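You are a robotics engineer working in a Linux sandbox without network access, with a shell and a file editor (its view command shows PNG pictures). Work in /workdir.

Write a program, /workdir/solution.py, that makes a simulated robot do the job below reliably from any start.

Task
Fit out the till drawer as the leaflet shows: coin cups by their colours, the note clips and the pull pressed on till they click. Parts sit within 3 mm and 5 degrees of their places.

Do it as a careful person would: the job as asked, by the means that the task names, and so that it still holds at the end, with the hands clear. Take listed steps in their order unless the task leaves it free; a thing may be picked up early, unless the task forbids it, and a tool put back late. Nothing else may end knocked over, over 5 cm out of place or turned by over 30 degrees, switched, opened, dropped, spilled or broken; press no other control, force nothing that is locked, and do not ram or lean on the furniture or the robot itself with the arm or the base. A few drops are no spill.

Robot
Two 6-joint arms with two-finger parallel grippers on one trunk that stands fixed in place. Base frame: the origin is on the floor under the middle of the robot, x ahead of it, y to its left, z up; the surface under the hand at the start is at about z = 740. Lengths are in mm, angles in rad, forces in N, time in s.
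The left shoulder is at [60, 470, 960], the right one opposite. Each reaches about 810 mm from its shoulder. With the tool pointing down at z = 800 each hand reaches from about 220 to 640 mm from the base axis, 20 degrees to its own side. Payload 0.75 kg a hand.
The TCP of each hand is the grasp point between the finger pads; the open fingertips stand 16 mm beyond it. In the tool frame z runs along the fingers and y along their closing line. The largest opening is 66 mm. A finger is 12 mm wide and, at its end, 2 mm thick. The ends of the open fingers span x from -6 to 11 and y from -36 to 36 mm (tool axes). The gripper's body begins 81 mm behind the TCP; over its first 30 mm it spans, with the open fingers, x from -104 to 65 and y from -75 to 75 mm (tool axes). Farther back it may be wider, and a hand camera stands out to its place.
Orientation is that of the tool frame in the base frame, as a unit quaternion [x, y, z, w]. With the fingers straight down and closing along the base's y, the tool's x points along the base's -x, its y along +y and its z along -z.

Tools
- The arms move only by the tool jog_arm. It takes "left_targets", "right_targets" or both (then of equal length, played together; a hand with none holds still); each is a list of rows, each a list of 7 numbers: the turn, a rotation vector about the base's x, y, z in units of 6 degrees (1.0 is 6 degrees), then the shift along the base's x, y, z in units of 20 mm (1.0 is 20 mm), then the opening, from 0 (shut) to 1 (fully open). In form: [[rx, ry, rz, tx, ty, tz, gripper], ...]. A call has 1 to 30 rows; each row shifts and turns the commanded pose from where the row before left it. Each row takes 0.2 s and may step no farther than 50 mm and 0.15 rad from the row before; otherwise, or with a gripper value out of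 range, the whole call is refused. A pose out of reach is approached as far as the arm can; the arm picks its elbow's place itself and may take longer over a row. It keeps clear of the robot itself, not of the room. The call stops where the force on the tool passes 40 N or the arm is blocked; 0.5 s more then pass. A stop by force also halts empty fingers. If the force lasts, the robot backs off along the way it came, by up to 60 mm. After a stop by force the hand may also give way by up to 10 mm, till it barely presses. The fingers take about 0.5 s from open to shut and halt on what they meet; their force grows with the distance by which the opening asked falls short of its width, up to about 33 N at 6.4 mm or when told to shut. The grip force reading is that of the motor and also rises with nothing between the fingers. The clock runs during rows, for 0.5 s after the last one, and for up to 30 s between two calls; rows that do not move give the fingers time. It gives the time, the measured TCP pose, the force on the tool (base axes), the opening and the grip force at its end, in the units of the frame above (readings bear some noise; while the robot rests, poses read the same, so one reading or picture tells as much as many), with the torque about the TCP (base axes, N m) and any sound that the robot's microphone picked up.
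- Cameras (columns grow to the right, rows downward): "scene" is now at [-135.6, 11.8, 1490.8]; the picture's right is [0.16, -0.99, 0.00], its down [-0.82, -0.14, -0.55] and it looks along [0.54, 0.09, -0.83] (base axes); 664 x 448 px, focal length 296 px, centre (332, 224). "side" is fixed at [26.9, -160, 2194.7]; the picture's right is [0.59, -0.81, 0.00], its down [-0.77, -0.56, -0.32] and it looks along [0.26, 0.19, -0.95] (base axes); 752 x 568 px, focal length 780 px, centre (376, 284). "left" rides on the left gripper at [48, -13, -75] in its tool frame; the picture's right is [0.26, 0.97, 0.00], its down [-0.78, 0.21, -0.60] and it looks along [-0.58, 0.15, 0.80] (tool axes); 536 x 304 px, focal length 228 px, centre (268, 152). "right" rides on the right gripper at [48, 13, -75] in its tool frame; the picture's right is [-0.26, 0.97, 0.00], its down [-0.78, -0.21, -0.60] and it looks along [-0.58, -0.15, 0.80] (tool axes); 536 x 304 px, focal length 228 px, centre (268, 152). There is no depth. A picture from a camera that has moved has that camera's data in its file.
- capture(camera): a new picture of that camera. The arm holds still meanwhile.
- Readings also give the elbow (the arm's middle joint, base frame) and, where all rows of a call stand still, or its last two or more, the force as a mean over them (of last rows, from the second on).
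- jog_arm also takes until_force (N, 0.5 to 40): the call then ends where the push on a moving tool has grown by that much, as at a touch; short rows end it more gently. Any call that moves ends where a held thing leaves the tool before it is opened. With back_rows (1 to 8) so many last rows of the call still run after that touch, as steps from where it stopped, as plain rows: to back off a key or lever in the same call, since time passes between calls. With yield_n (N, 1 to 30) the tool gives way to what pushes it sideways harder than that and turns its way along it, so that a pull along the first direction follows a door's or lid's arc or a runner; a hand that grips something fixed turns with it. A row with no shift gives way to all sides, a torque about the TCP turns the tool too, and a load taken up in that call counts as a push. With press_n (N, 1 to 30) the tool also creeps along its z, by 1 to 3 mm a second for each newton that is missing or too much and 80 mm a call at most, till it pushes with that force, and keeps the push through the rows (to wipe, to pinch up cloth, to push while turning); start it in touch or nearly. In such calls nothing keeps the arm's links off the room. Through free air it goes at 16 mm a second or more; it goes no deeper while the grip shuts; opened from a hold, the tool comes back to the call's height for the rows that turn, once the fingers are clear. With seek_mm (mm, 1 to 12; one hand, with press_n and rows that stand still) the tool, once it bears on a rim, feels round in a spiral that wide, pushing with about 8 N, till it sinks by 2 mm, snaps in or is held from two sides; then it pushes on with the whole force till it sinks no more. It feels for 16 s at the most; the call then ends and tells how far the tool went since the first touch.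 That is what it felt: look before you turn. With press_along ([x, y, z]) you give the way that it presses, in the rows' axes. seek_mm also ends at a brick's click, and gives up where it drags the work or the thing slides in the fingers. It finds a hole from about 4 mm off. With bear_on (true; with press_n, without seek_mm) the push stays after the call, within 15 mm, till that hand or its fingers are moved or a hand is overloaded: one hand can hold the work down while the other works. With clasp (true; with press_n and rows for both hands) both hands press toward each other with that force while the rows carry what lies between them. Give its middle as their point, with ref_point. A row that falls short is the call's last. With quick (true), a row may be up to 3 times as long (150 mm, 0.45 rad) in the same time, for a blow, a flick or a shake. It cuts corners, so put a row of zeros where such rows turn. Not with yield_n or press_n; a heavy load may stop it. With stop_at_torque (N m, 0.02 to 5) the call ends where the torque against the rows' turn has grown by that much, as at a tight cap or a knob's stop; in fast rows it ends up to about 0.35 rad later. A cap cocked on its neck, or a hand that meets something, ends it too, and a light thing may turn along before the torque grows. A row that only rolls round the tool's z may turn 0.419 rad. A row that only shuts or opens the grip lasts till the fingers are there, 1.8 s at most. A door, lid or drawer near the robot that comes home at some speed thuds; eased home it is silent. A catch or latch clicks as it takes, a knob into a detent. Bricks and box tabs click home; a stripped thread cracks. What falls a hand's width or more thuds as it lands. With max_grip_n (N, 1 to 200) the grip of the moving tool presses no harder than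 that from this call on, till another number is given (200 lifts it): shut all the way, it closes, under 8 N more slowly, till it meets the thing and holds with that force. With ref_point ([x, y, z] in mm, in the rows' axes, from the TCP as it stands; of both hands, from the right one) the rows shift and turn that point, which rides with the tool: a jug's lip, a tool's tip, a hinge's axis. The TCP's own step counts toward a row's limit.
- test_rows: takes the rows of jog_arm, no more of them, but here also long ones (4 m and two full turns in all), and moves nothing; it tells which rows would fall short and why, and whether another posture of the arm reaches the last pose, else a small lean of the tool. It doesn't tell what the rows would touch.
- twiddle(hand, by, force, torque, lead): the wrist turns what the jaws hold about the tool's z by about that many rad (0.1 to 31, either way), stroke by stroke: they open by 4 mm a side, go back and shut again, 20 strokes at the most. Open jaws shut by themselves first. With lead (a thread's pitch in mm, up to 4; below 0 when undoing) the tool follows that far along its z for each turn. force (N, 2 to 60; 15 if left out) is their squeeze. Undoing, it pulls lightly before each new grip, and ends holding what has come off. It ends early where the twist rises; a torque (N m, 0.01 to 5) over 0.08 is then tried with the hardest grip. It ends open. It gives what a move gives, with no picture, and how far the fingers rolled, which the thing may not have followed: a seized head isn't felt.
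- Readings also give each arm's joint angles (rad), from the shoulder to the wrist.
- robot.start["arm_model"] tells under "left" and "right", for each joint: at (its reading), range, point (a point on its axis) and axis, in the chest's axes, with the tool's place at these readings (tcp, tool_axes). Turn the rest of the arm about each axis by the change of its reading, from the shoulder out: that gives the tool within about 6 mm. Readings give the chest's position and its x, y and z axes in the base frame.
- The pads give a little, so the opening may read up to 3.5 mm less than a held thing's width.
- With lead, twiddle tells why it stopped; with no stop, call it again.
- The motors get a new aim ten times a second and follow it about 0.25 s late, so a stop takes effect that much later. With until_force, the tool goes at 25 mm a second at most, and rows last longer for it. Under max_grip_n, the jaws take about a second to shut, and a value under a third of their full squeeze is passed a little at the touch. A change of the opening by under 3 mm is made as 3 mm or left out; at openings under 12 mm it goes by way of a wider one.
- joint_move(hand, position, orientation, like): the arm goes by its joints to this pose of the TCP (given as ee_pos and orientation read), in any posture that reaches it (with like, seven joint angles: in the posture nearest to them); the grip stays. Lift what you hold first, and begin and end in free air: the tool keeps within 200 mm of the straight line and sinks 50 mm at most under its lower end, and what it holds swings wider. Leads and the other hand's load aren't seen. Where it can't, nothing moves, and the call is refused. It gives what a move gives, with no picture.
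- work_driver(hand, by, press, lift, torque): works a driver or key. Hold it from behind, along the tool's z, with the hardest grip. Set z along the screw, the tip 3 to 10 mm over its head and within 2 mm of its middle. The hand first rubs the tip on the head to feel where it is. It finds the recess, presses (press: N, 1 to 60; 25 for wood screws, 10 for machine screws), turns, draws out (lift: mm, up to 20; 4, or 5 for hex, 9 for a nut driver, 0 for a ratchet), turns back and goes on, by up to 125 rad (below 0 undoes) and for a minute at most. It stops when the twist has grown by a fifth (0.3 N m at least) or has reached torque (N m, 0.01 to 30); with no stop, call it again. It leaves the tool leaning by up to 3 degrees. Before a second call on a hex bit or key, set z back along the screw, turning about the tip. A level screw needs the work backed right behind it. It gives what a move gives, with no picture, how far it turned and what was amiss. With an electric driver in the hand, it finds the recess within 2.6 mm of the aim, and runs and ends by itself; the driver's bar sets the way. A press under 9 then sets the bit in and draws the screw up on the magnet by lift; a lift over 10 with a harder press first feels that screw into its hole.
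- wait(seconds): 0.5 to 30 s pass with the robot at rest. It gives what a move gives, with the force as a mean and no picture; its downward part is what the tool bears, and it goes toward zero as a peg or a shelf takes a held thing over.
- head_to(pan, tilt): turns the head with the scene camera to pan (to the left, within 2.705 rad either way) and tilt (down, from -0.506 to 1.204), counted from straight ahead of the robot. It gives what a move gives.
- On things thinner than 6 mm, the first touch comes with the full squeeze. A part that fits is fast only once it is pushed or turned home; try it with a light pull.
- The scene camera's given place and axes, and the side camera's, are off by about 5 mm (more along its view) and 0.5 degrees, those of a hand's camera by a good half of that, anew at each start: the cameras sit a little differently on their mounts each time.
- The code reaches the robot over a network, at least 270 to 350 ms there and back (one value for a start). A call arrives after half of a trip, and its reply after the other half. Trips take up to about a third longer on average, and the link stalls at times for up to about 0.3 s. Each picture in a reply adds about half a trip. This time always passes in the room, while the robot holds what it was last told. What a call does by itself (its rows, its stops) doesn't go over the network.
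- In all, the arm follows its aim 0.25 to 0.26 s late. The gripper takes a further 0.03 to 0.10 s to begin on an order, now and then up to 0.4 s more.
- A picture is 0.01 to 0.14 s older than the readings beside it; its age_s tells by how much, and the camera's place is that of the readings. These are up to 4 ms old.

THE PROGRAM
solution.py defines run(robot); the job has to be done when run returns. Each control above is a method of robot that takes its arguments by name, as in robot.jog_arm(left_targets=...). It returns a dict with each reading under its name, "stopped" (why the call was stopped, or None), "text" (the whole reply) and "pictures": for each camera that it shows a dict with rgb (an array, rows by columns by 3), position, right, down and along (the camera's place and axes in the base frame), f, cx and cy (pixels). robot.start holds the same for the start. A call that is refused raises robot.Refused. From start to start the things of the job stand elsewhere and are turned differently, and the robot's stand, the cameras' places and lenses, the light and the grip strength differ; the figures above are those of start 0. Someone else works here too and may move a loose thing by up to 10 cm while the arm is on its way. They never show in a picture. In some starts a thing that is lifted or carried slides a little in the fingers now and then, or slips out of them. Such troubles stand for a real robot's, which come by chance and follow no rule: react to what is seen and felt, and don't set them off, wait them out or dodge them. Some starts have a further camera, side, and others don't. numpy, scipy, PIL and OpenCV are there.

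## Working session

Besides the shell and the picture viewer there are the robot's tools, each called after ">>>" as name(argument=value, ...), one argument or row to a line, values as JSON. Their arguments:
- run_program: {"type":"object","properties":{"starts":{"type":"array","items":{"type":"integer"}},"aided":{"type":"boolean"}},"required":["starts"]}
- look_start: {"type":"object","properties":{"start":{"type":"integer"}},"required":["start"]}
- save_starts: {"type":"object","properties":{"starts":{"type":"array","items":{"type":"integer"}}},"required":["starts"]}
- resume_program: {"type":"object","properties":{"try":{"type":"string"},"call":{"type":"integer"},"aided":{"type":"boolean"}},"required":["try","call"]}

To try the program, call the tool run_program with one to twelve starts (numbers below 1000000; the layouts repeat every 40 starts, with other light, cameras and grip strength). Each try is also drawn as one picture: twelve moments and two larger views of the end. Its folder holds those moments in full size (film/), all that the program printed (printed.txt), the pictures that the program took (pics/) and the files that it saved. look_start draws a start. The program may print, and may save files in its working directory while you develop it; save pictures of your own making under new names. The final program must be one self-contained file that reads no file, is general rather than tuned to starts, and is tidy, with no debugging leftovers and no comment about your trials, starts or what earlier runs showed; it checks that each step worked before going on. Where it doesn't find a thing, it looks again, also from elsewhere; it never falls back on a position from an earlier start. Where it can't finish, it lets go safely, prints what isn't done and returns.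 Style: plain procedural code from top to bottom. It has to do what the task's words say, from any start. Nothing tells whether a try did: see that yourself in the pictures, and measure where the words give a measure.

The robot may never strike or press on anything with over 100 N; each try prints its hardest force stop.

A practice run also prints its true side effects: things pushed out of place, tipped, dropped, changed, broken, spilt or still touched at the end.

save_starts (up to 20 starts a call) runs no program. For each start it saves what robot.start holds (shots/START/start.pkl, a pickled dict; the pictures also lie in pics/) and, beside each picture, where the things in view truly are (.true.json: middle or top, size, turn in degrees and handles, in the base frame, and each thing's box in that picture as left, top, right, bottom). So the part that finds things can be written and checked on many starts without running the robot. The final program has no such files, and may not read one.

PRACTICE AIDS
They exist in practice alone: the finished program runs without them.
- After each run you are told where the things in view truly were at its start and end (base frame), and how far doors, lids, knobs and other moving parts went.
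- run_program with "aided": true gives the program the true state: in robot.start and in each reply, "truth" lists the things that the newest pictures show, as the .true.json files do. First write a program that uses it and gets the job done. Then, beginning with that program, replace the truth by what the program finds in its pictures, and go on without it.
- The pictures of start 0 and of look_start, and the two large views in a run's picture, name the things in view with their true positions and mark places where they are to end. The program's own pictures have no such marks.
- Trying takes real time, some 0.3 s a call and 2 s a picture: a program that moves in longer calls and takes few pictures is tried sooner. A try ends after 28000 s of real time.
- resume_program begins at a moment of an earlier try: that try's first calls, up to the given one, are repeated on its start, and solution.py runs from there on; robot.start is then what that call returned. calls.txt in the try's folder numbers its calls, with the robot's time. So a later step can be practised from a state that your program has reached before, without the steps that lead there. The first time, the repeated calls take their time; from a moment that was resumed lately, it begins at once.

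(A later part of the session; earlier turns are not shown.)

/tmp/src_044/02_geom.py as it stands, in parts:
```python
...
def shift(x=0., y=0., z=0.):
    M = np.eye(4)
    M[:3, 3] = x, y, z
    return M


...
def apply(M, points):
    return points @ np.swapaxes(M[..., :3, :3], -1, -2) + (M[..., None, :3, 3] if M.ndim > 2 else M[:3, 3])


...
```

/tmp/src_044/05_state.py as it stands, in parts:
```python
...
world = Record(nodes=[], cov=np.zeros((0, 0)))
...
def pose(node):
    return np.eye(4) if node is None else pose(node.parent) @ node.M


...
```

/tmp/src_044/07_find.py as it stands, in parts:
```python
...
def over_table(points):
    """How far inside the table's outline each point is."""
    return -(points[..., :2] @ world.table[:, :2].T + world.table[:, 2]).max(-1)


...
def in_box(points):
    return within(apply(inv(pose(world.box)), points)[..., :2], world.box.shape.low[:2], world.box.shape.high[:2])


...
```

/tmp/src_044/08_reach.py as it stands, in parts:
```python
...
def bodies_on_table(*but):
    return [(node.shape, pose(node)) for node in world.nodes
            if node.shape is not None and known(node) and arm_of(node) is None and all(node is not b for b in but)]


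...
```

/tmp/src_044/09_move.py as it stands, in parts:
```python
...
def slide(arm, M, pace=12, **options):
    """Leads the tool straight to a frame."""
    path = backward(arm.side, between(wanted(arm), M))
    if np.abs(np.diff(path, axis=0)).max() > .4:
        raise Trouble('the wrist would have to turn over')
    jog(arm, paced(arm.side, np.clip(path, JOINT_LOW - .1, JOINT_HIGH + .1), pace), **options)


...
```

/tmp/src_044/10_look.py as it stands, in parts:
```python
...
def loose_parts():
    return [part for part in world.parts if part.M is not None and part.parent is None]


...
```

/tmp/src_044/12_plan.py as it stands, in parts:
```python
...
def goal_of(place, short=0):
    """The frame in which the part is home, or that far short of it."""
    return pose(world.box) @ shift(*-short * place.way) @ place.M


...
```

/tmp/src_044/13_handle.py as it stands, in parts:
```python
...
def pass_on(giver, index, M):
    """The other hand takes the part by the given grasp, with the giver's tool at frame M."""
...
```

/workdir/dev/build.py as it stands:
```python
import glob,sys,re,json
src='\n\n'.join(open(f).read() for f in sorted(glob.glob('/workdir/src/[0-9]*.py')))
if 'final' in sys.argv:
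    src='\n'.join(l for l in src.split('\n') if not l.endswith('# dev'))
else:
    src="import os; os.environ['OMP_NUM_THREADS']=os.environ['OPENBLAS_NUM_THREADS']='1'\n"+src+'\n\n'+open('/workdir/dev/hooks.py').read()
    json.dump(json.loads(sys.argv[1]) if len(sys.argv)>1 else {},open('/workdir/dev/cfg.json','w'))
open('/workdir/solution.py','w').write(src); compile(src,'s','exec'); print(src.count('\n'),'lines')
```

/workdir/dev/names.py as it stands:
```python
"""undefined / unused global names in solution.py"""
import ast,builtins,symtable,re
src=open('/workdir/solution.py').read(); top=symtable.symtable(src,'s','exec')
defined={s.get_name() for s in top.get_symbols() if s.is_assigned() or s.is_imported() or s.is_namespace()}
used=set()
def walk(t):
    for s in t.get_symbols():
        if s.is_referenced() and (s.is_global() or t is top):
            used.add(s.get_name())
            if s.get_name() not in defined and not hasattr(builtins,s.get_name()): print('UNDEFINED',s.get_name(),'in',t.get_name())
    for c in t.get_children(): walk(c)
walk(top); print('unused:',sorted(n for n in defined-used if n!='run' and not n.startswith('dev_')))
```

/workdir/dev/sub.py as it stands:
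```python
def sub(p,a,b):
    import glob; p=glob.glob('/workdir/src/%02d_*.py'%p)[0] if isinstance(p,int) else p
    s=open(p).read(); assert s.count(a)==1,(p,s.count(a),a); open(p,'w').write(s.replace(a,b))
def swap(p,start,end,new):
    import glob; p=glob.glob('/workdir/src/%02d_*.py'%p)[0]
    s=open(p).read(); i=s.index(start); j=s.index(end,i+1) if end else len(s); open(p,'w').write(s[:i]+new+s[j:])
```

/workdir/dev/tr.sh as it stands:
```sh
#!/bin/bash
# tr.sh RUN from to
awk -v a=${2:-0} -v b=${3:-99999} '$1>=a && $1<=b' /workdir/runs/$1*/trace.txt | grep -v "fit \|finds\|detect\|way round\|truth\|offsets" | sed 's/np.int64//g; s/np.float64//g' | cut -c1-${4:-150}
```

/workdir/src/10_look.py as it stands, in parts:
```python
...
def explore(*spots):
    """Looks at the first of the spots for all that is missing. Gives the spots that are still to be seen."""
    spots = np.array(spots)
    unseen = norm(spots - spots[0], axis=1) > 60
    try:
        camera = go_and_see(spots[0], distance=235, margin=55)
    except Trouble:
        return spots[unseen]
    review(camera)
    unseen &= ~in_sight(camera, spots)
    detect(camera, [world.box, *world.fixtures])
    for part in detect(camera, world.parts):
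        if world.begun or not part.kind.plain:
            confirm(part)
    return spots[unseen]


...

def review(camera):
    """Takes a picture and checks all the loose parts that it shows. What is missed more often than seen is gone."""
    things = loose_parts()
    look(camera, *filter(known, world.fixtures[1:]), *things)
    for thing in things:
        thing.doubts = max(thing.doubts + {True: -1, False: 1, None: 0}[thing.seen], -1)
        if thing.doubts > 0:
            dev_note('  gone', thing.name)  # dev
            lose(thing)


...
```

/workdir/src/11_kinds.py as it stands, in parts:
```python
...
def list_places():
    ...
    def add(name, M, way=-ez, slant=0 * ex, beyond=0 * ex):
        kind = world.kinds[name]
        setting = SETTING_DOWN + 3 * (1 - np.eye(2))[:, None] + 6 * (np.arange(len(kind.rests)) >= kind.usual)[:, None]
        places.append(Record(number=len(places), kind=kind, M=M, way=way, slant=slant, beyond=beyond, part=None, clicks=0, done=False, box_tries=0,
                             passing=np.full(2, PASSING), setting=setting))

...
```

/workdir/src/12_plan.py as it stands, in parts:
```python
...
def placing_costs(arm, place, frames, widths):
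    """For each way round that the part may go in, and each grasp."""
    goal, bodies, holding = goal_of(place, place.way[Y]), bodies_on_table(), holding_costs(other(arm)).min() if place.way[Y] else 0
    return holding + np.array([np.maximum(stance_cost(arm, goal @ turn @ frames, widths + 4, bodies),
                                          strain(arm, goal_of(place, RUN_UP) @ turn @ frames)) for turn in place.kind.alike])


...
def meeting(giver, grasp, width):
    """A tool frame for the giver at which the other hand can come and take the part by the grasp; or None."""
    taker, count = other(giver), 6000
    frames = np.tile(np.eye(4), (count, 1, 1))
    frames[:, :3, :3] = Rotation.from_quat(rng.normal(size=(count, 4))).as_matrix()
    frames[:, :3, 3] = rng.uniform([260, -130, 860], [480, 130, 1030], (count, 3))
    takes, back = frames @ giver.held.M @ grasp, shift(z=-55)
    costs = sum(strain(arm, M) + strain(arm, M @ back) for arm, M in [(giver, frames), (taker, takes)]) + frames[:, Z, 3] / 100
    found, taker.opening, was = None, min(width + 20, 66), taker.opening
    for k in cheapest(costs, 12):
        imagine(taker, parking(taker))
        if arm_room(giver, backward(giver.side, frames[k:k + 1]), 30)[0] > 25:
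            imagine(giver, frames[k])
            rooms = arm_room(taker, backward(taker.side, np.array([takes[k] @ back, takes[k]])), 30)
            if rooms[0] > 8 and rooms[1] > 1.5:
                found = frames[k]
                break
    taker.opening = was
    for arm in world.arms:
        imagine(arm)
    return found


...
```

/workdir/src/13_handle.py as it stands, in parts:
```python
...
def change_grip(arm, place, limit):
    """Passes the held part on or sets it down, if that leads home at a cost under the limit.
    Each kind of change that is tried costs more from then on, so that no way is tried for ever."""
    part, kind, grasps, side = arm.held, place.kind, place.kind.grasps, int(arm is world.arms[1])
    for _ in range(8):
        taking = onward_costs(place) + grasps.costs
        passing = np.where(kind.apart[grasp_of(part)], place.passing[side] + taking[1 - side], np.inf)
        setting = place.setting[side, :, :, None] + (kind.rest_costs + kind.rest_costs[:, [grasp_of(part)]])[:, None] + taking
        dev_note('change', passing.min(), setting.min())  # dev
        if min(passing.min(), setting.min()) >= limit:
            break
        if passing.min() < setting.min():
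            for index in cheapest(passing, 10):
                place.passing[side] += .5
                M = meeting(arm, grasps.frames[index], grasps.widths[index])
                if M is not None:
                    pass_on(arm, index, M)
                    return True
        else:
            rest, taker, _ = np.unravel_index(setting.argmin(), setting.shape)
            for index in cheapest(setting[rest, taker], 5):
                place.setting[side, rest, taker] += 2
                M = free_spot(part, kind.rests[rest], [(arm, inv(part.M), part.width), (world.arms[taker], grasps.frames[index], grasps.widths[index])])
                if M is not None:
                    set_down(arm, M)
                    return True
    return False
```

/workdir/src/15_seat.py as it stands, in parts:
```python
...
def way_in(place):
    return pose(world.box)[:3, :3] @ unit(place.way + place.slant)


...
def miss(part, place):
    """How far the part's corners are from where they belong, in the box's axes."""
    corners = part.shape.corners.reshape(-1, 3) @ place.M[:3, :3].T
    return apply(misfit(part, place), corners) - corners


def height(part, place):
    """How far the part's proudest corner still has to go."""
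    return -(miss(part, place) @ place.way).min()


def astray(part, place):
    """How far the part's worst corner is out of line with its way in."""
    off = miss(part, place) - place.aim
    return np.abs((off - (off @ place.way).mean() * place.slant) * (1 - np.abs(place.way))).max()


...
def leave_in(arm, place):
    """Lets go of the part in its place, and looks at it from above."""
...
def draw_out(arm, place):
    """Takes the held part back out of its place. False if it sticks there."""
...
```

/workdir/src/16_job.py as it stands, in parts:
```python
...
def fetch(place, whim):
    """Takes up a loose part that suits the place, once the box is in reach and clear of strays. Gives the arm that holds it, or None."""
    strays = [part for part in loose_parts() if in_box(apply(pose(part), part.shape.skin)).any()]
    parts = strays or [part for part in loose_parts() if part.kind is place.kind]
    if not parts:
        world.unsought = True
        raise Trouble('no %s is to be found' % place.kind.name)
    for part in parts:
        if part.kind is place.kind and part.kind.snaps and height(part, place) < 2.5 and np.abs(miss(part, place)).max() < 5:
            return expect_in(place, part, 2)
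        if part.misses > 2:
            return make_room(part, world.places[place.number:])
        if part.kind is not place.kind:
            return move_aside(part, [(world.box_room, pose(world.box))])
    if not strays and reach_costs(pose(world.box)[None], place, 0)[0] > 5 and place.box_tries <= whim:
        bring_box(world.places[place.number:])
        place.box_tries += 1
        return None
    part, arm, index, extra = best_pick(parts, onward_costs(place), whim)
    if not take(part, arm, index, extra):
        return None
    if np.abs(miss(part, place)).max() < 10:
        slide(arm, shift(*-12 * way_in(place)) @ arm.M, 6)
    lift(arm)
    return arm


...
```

```bash
cd /workdir/dev && awk '$1>=826 && $1<=847' ../runs/044_start116/trace.txt | grep -v "truth\|again" | cut -c1-110; python3 ov.py 044_start116 2 0.6 831 838 840 842; cp ../v/m.png ../v/m1.png; awk '$1>=222 && $1<=247' ../runs/044_start119/trace.txt | grep -v "truth\|again" | cut -c1-150 | head -40
```

```text
826 1674     fit l box  n75 s0.78 w0.74 u4 d2.0 
826 1674     fit l note clip  n111 s0.17 w0.13 u2 d5.2 BAD
826 1674   confirmed note clip 0.4
826 1674 pick cost 11.08 ['note clip', 'left'] [np.int64(253), 13]
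828 1677     fit l note clip  n124 s0.22 w0.16 u11 d3.7 BAD
830 1679     fit l note clip  n118 s0.55 w0.33 u6 d2.0 
833 1685 closed left note clip 16.2 14.8
834 1687 direct [inf]
834 1687 change 9.05 inf
836 1692     fit l note clip  n92 s0.47 w0.41 u9 d7.6 
838 1696     fit r box  n192 s0.74 w0.66 u0 d0.3 
838 1696     fit r note clip  n110 s0.30 w0.23 u6 d1.6 BAD
840 1698     fit r box  n204 s0.73 w0.66 u1 d0.9 
840 1698     fit r note clip  n110 s0.26 w0.21 u2 d0.7 BAD
843 1703 closed right note clip 16.4 5.9
845 1707 TROUBLE the fingers did not close on the note clip as they should
845 1707 direct [inf]
845 1707 change 9.57 inf
223 470     fit l rail  n88 s0.78 w0.74 u1 d0.5 
223 470     fit l red cup  n150 s0.72 w0.67 u1 d0.3 
223 470     fit l grey cup  n56 s0.58 w0.48 u1 d0.2 
223 470     fit l note clip  n109 s0.77 w0.73 u0 d0.1 
223 470     fit l note clip  n106 s0.75 w0.73 u0 d0.1 
223 470     fit l note clip  n125 s0.73 w0.65 u1 d0.2 
223 470   finds left {}
223 470   finds left {'short divider': [0.25, 0.1, 0.09, 0.04]}
225 474     fit l box  n225 s0.80 w0.77 u4 d2.0 
225 474     fit l rail  n30 s0.71 w0.69 u3 d0.8 
225 474     fit l front  n40 s0.79 w0.78 u0 d0.3 
225 474     fit l red cup  n154 s0.76 w0.72 u1 d0.2 
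225 474     fit l yellow cup  n83 s0.68 w0.57 u0 d0.0 
225 474     fit l grey cup  n132 s0.64 w0.48 u1 d0.2 
225 474     fit l grey cup  n150 s0.53 w0.49 u0 d0.1 
225 474     fit l note clip  n40 s0.65 w0.63 u1 d0.2 
225 474     fit l note clip  n50 s0.75 w0.66 u0 d0.1 
225 474   finds left {}
225 474   finds left {'short divider': [0.49, 0.33, 0.28, 0.27]}
225 474     fit l short divider  n27 s0.63 w0.59 u1 d5.2 
225 474   way round short divider [0.5 0.4 0.4] [0.5 0.4 0.4]
225 474   detect short divider 0.49 [413.  73. 759.] True
228 485     fit r box  n337 s0.66 w0.60 u2 d1.1 
228 485     fit r short divider  n66 s0.44 w0.25 u10 d3.8 BAD
228 485   way round short divider [3.3 7.2 6.9] [3.8 7.5 7.3]
228 485   confirmed short divider 0.38
228 485 pick cost 4.19 ['short divider', 'left'] [np.int64(57), 13]
231 496     fit l box  n186 s0.72 w0.54 u1 d0.8 
233 501     fit l box  n334 s0.72 w0.67 u1 d0.5 
233 501     fit l short divider  n90 s0.27 w0.08 u3 d3.7 BAD
233 501   way round short divider [6.8 7.5 0.4] [10.6 15.   7.7]
233 501 pick cost inf [] []
233 501 TROUBLE no way to take a short divider and get it to its place
233 501 pick cost inf [] []
233 501 TROUBLE no way to take a short divider and get it to its place
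233 501 pick cost inf [] []
233 501 TROUBLE no way to take a short divider and get it to its place
233 501 pick cost inf [] []
233 501 TROUBLE no way to take a short divider and get it to its place
233 501 pick cost inf [] []Traceback (most recent call last):
  File "/workdir/dev/ov.py", line 20, in <module>
    raw=a.endswith('r'); a=a.rstrip('r').split(':'); v=loadview(run,int(a[0])); pic=picture(v)
                                                       ~~~~~~~~^^^^^^^^^^^^^^^
  File "/workdir/dev/ov.py", line 15, in loadview
    v=[v for v in loadall(f'/workdir/runs/{run}/views.pkl') if v['call']==call][-1]; v['rgb']=cv2.imread(f'/workdir/runs/{run}/v/{call}.png')[...,::-1]; return v
      ~~~~~~~~~~~~~~~~~~~~~~~~~~~~~~~~~~~~~~~~~~~~~~~~~~~~~~~~~~~~~~~~~~~~~~~~~^^^^
IndexError: list index out of range
cp: cannot stat '../v/m.png': No such file or directory
```

View /workdir/v/m1.png

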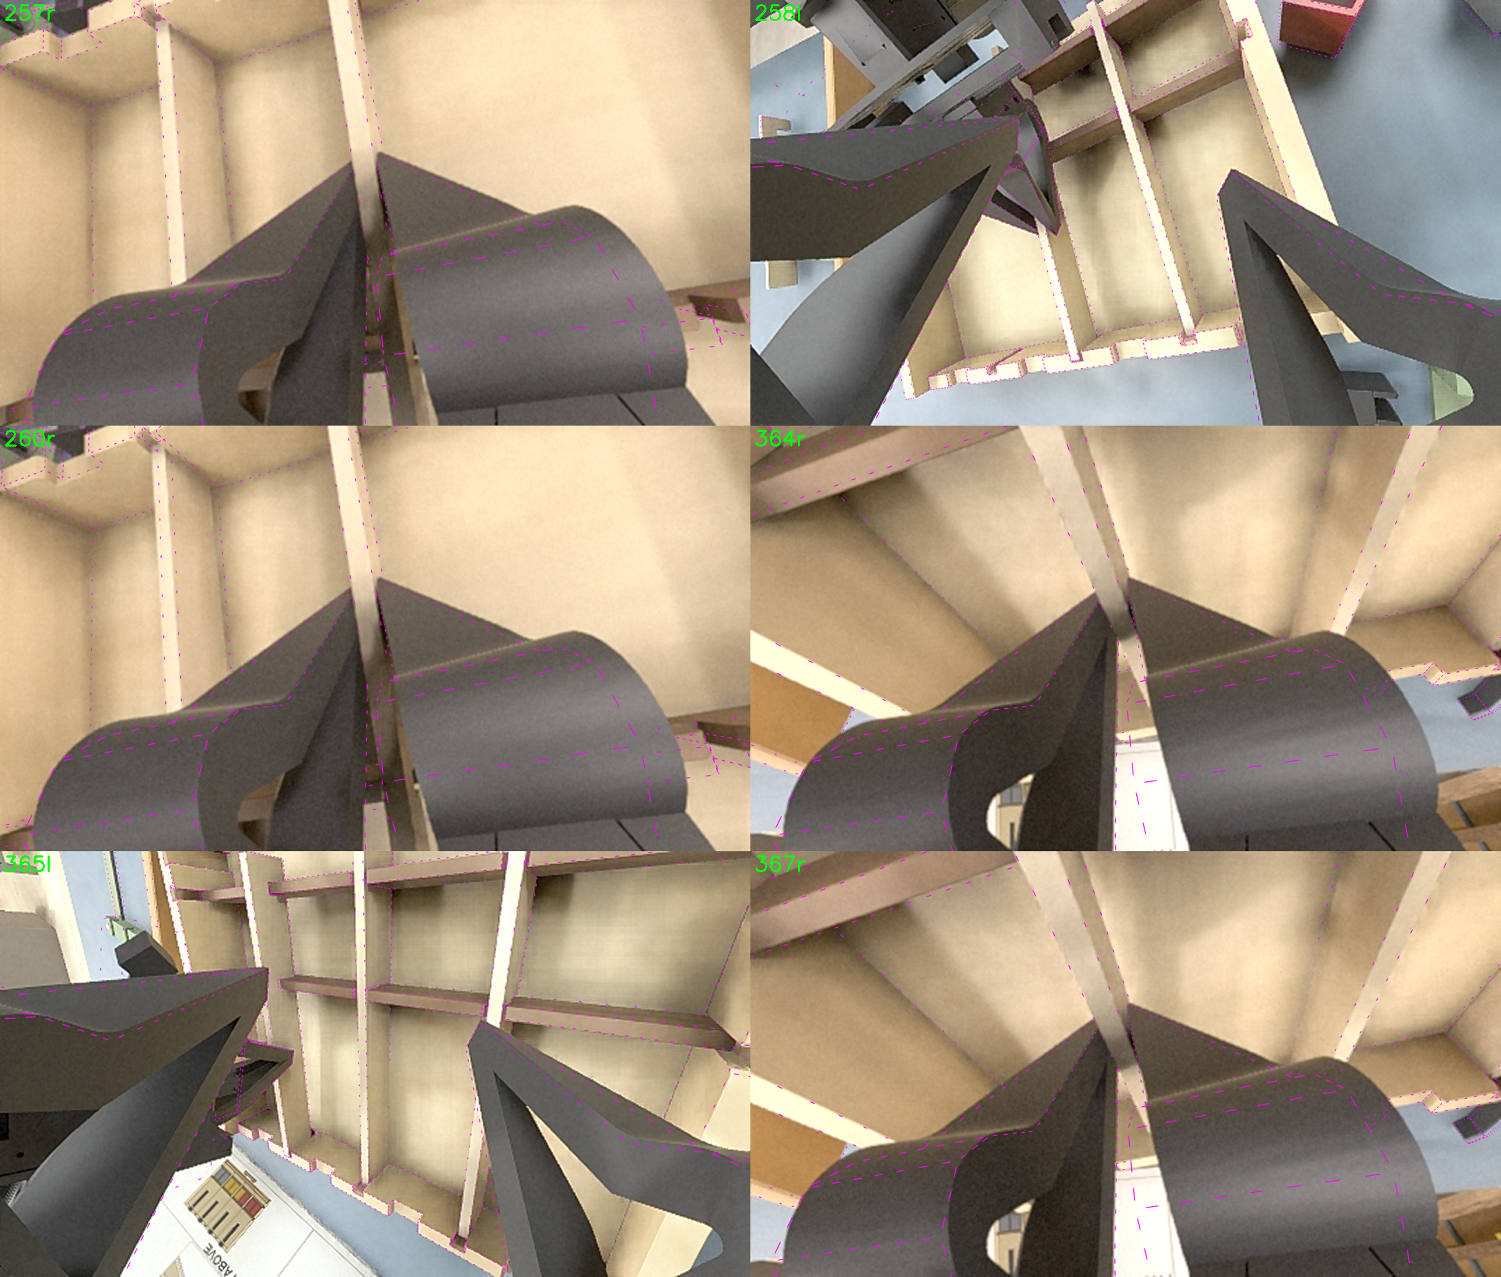

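```bash
cd /workdir/dev && python3 ov.py 044_start116 2 0.55 826 830 836 840; cp ../v/m.png ../v/m1.png; python3 ov.py 044_start119 2 0.55 225 228 231 233; python3 -c "
import cv2,numpy as np
cv2.imwrite('/workdir/v/m.png',np.vstack([cv2.imread('/workdir/v/m1.png'),cv2.imread('/workdir/v/m.png')]))"
```

```text
(no output)
```

View /workdir/v/m.png

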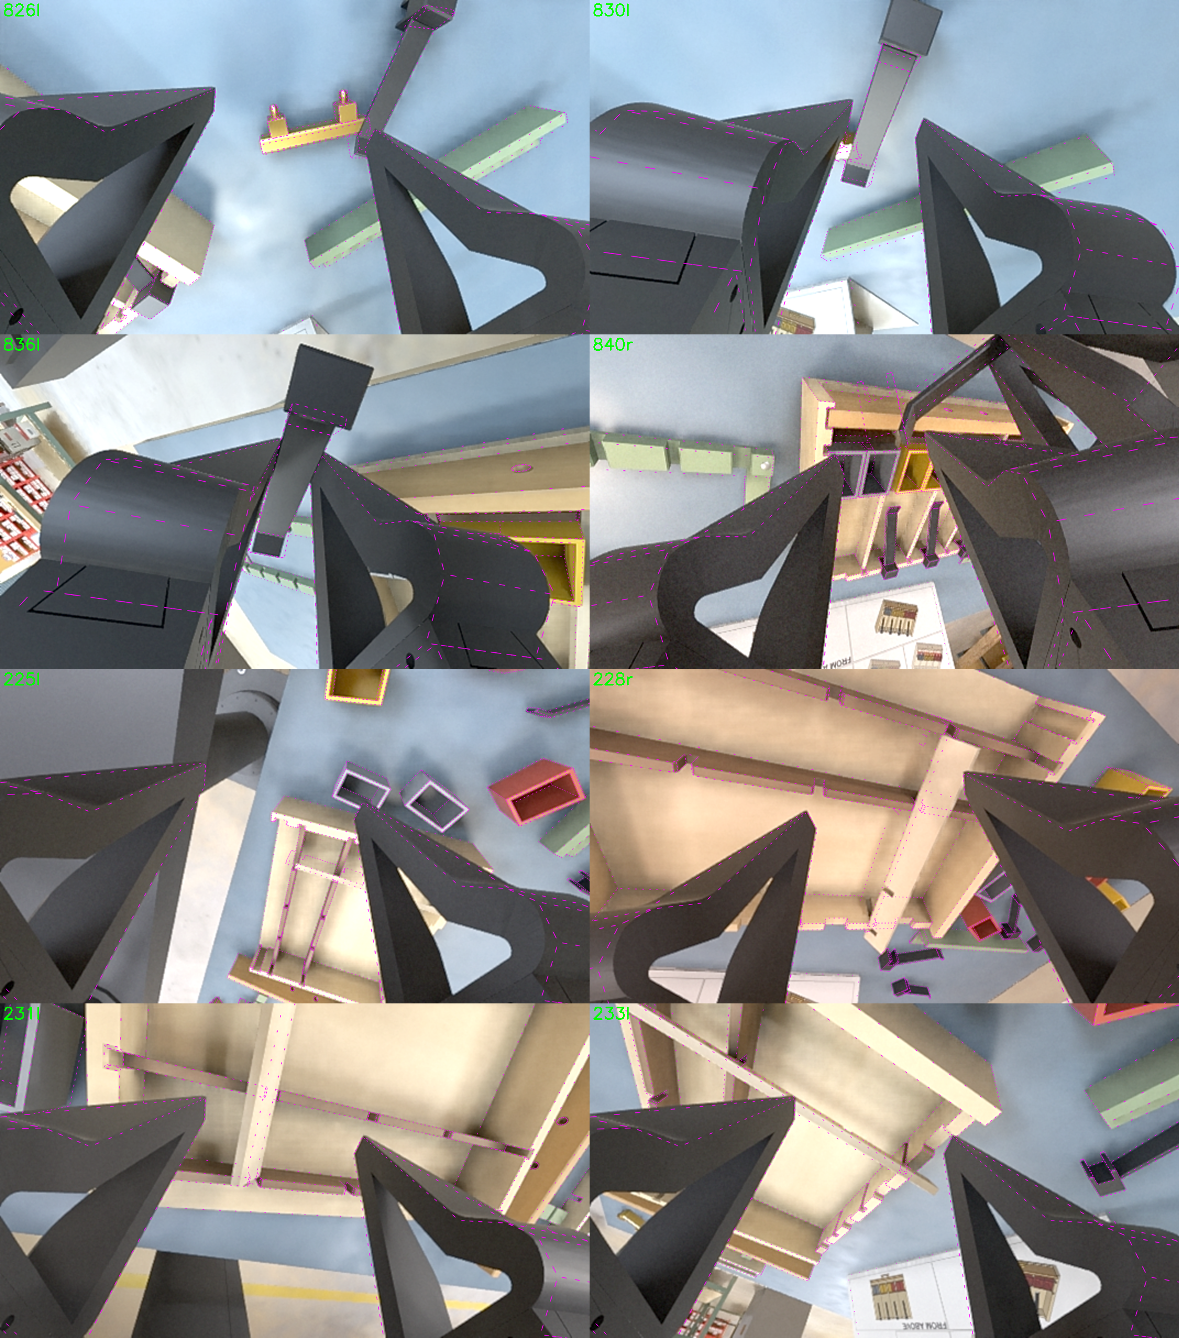

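```bash
cd /workdir/dev && grep -n "pull" ../runs/044_start118/trace.txt | grep -v "again\|truth" | head -24 | sed 's/finds.*\(.pull.: [^]]*]\).*/finds \1/' | cut -c1-120; grep -n "def bodies_on_table" -A8 ../src/*.py; grep -n "def in_box" -A6 ../src/*.py; grep -n "def over_table" -A8 ../src/*.py; python3 st.py 044_start113 | grep DROP | cut -c1-200;  python3 st.py 044_start117 | grep DROP | cut -c1-200
```

```text
14:5 8   finds 'pull': [0.48, 0.48, 0.45, 0.43]
59:38 78   finds 'pull': []
94:49 101   finds 'pull': [0.07, 0.07, 0.07, 0.06]
129:53 108   finds 'pull': []
137:55 112   finds 'pull': [0.0, 0.0, 0.0, 0.0]
145:59 120   finds 'pull': [0.49, 0.34, 0.32, 0.28]
146:59 120     fit s pull  n23 s0.63 w0.61 u0 d0.7 
147:59 120   detect pull 0.49 [ 772. -247.  748.] True
168:66 140     fit r pull  n65 s0.15 w0.13 u2 d1.8 BAD
171:66 140   gone pull
173:66 140   finds 'pull': [0.37, 0.33, 0.24, 0.23]
175:68 144   finds 'pull': [0.47, 0.46, 0.44, 0.37]
176:68 144     fit s pull  n23 s0.64 w0.60 u0 d1.4 
177:68 144   detect pull 0.47 [ 773. -247.  748.] True
179:70 148     fit r pull  n66 s0.12 w0.11 u0 d1.9 BAD
182:70 148   gone pull
184:70 148   finds 'pull': [0.44, 0.33, 0.33, 0.32]
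185:70 148     fit r pull  n81 s0.48 w0.43 u0 d0.1 
188:70 148   detect pull 0.44 [ 765. -227.  748.] True
210:73 152     fit s pull  n26 s0.12 w0.10 u0 d0.2 BAD
214:75 157     fit r pull  n94 s0.28 w0.17 u1 d0.8 BAD
251:95 195     fit s pull  n30 s0.16 w0.14 u0 d0.0 BAD
418:230 448     fit r pull  n85 s0.28 w0.27 u0 d0.4 BAD
508:283 544     fit r pull  n33 s0.42 w0.33 u1 d0.5 BAD
../src/08_reach.py:26:def bodies_on_table(*but):
../src/08_reach.py-27-    return [(node.shape, pose(node)) for node in world.nodes
../src/08_reach.py-28-            if node.shape is not None and known(node) and arm_of(node) is None and all(node is not b for b in but)]
../src/08_reach.py-29-
../src/08_reach.py-30-
../src/08_reach.py-31-def bodies_of(arm):
../src/08_reach.py-32-    """The arm with its fingers and what it holds; also shifted to where it is about to go."""
../src/08_reach.py-33-    bodies = limbs(arm) + [(node.shape, pose(node)) for node in world.nodes if node.shape is not None and arm_of(node) is arm]
../src/08_reach.py-34-    return bodies + [(shape, shift(*step) @ M) for step in arm.sweep for shape, M in bodies]
../src/07_find.py:81:def in_box(points):
../src/07_find.py-82-    return within(apply(inv(pose(world.box)), points)[..., :2], world.box.shape.low[:2], world.box.shape.high[:2])
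../src/07_find.py-83-
../src/07_find.py-84-
../src/07_find.py-85-def relief():
../src/07_find.py-86-    """The heights of what is known to lie on the table, in cells of a millimetre."""
../src/07_find.py-87-    heights = np.full(2 * RELIEF_MIDDLE[::-1], TABLE, 'f4')
../src/07_find.py:62:def over_table(points):
../src/07_find.py-63-    """How far inside the table's outline each point is."""
../src/07_find.py-64-    return -(points[..., :2] @ world.table[:, :2].T + world.table[:, 2]).max(-1)
../src/07_find.py-65-
../src/07_find.py-66-
../src/07_find.py-67-def resting(shape, turn=np.eye(4), height=0):
../src/07_find.py-68-    """The frame, over the table's top, of a shape that is turned so and rests at that height."""
../src/07_find.py-69-    return shift(z=height - apply(turn, shape.corners)[..., Z].min()) @ turn @ shift(*-shape.middle * [1, 1, 0])
../src/07_find.py-70-
113 -2 @64 L49 R10 DROP [ 528. -247. 859.] [91]!a part slipped out of the! c L49 [123]!the pull is not where it! c L49 R10 SLID1
113 4 @385 R6 L6 DROP [454. 39. 831.] [411]!a part slipped out of the! c L6 a1 23/35 -9/0 R(0/0)
113 8 @644 L49 L49 DROP [349. 156. 846.] *thud *thud [671]!a part slipped out of the! u [756]!no red cup is to be! u u u u [847]!no red cup is to be!
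117 16 @685 L16.4 DROP [672. 338. 839.] [697]!a part slipped out of the! u c L16.4 R20 L16.4 a1 1/2 0/1 *snap R(-0/0)
117 18 @834 L10 [845]!a part slipped out of the! c L10 DROP [307. 25. 867.] *thud [867]!a part slipped out of the! u [969]!no pull is to be found! u u
```

```bash
cd /workdir/dev && python3 - <<'E'
from sub import *
sub(16,'''    if np.abs(miss(part, place)).max() < 10:
        slide(arm, shift(*-12 * way_in(place)) @ arm.M, 6)
''','''    if astray(part, place) < 8 and height(part, place) < place.kind.entry + 2 and not draw_out(arm, place):
        return leave_in(arm, place)
''')
sub(11,"beyond=beyond, part=None,","beyond=beyond, aim=beyond, part=None,")
sub(16,'''    strays = [part for part in loose_parts() if in_box(apply(pose(part), part.shape.skin)).any()]
    parts = strays or [''','''    parts = strays() or [''')
sub(16,"if not strays and reach_costs","if not strays() and reach_costs")
sub(10,'''def review(camera):''','''def strays():
    return [part for part in loose_parts() if in_box(apply(pose(part), part.shape.skin)).any()]


def review(camera):''')
sub(12,"goal_of(place, place.way[Y]), bodies_on_table(), holding","goal_of(place, place.way[Y]), bodies_on_table(*strays()), holding")
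sub(10,"if world.begun or not part.kind.plain:","if world.begun or not part.kind.plain or part.quality < .55:")
sub(13,'''                    pass_on(arm, index, M)
                    return True
''','''                    try:
                        pass_on(arm, index, M)
                    except Trouble:
                        place.passing[side] += 4
                        raise
                    return True
''')
sub(12,'''    found, taker.opening, was''','''    costs += np.maximum(150 - over_table((frames @ giver.held.M)[:, :3, 3]), 0) / 40
    found, taker.opening, was''')
E
grep -n "HOVER =" ../src/*.py; grep -n "HOVER" ../src/0[1-8]*.py; cat ../src/08_reach.py; ./tr.sh 044_start121 222 232; ./tr.sh 044_start121 279 300
```

```text
../src/02_geom.py:5:HOVER = 70.
../src/02_geom.py:5:HOVER = 70.
../src/08_reach.py:85:    return np.maximum(strain(arm, frames), strain(arm, shift(z=HOVER) @ frames) - 1)
# ---------------------------------------------------------------- room and reach

HAND_CORNERS = np.array([(x, s * y, z) for s in (-1, 1) for xs, y, z in [
    ((-3, 8), 34, 16), ((-12, 13), 46, -5), ((-16, 16), 52, -18), ((-22, 22), 58, -32), ((-26, 65), 22, -71),
    ((-24, 24), 75, -81), ((-92,), 23, -88), ((-106,), 23, -118), ((-30, 30), 32, -215)] for x in xs])


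def cheapest(costs, count):
    """The indices of up to so many finite costs, the lowest first."""
    return np.argsort(costs)[:min(count, (costs < np.inf).sum())]


def limbs(arm):
    frames = joint_frames(arm.side, backward(arm.side, arm.M))
    return [(world.upper_arm, frames[1]), (world.forearm, frames[2])]


def arm_of(node):
    return node if node is None or node.side else arm_of(node.parent)


def other(arm):
    return world.arms[arm is world.arms[0]]


def bodies_on_table(*but):
    return [(node.shape, pose(node)) for node in world.nodes
            if node.shape is not None and known(node) and arm_of(node) is None and all(node is not b for b in but)]


def bodies_of(arm):
    """The arm with its fingers and what it holds; also shifted to where it is about to go."""
    bodies = limbs(arm) + [(node.shape, pose(node)) for node in world.nodes if node.shape is not None and arm_of(node) is arm]
    return bodies + [(shape, shift(*step) @ M) for step in arm.sweep for shape, M in bodies]


def within(points, low, high):
    return ((points > low) & (points < high)).all(-1)


def room_around(points, bodies, most, level=TABLE):
    """How much room each point has from the table's top and the bodies, up to a limit."""
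    flat = points.reshape(-1, 3)
    heights = flat[:, Z].copy()
    room = np.minimum(heights - level, most)
    for shape, M in bodies:
        near = np.flatnonzero(heights < apply(M, shape.corners)[..., Z].max() + most)
        local = apply(inv(M), flat[near])
        close = within(local, shape.low - most, shape.high + most)
        near, local = near[close], local[close]
        for corners, planes in zip(shape.corners, shape.planes) if len(near) else ():
            close = within(local, corners.min(0) - most, corners.max(0) + most)
            room[near[close]] = np.minimum(room[near[close]], distance(planes[None], local[close]))
    return room.reshape(points.shape[:-1])


def hand_room(arm, frames, openings, bodies, most=10, level=TABLE):
    """The room that the hand has at each tool frame. Its body is kept farther off than its fingers."""
    rooms = []
    for k in range(0, len(frames), 60):
        half = np.broadcast_to(openings, len(frames))[k:k + 60, None, None] / 2
        points = apply(frames[k:k + 60], arm.skin + half * arm.spreads)
        rooms.append((room_around(points, bodies, most + arm.margins.max(), level) - arm.margins).min(1))
    return np.concatenate(rooms) if rooms else np.zeros(0)


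def platform_room(arm, q):
    """The robot keeps a hand, which it takes to be wide open, off its platform. The room that is left at these readings."""
    points = apply(forward(arm.side, q.T), HAND_CORNERS)
    return np.maximum(points[..., X] - PLATFORM - 20, points[..., Z] - PLATFORM_TOP).min(-1)


def strain(arm, frames):
    """How awkward each tool frame is for the arm; infinite where it is out of reach."""
    q = backward(arm.side, frames) - arm.offset
    reach = norm(frames[..., :3, 3] - WRIST_TO_TCP * frames[..., :3, Z] - shoulder(arm.side), axis=-1)
    spare = np.minimum(q - JOINT_LOW, JOINT_HIGH - q).min(-1)
    cost = (np.maximum(reach - 545, 0) / 25) ** 2 + (np.maximum(.25 - spare, 0) / .18) ** 2 + 4 * (1 + frames[..., Z, Z])
    able, room = (spare > 0) & (reach < 591), np.zeros(reach.shape)
    room[able] = platform_room(arm, q[able])
    return np.where(room > 4, cost + .05 * q[..., 5] ** 2 + (np.maximum(16 - room, 0) / 7) ** 2, np.inf)


def descent_strain(arm, frames):
    return np.maximum(strain(arm, frames), strain(arm, shift(z=HOVER) @ frames) - 1)


def stance_cost(arm, frames, openings, bodies):
    """The cost of coming down on each tool frame and standing there with the fingers that far apart."""
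    cost = descent_strain(arm, frames)
    cost[frames[:, Z, Z] > -.45] = np.inf
    able = np.flatnonzero(cost < np.inf)
    room = hand_room(arm, frames[able], np.broadcast_to(openings, len(frames))[able], bodies, 5)
    cost[able] += np.where(room > .3, (np.maximum(4 - room, 0) / 2) ** 2, np.inf)
    return cost


def arm_room(arm, path, most=25, bodies=None):
    """The room that the whole arm and what it holds have at each row of joint angles."""
    frames = joint_frames(arm.side, path.T)
    bodies = bodies or bodies_on_table() + bodies_of(other(arm))
    room = hand_room(arm, frames[-1], max(arm.opening, arm.width), bodies, most)
    room = np.minimum(room, 2 * platform_room(arm, path - arm.offset) - 6)
    carried = [(frames[1], world.upper_arm.skin), (frames[2], world.forearm.skin)]
    if arm.held:
        carried.append((frames[-1] @ arm.held.M, arm.held.shape.skin))
    points = np.concatenate([apply(M, skin) for M, skin in carried], 1)
    return np.minimum(room, room_around(points, bodies, most).min(1))


def imagine(arm, M=None):
    """Lets the arm stand at a tool frame for the sake of planning, or puts it back where it is."""
    arm.M = forward(arm.side, arm.q + arm.offset + arm.slack) if M is None else M
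222 428 RESULT short divider True False [-0.03  0.01  0.01] [0.07 0.01 0.03]
222 428 STEP 3 short divider cpu 31 real 673
222 428 pick cost 1.58 ['short divider', 'right'] [(160), 13]
228 444 pick cost 1.57 ['short divider', 'right'] [(160), 13]
232 451 pick cost 2.09 ['short divider', 'right'] [(158), 13]
279 543 aim [-0.22  0.54 35.28] [ 0.39  0.56 35.3 ]
279 543 TROUBLE the short divider does not go in
280 546 TROUBLE no free spot for the short divider
280 546 direct [inf]
280 546 change 12.92 inf
291 570 closed left short divider 6.0 5.0
294 578 direct [inf]
294 578 change 6.9 inf
```

```bash
cd /workdir && python3 dev/build.py '{"limit":600,"fails":1,"steps":[0,1,2,3,4]}' && cd dev && python3 names.py; nproc
```

```text
2658 lines
unused: ['glob', 'sys']
2
```

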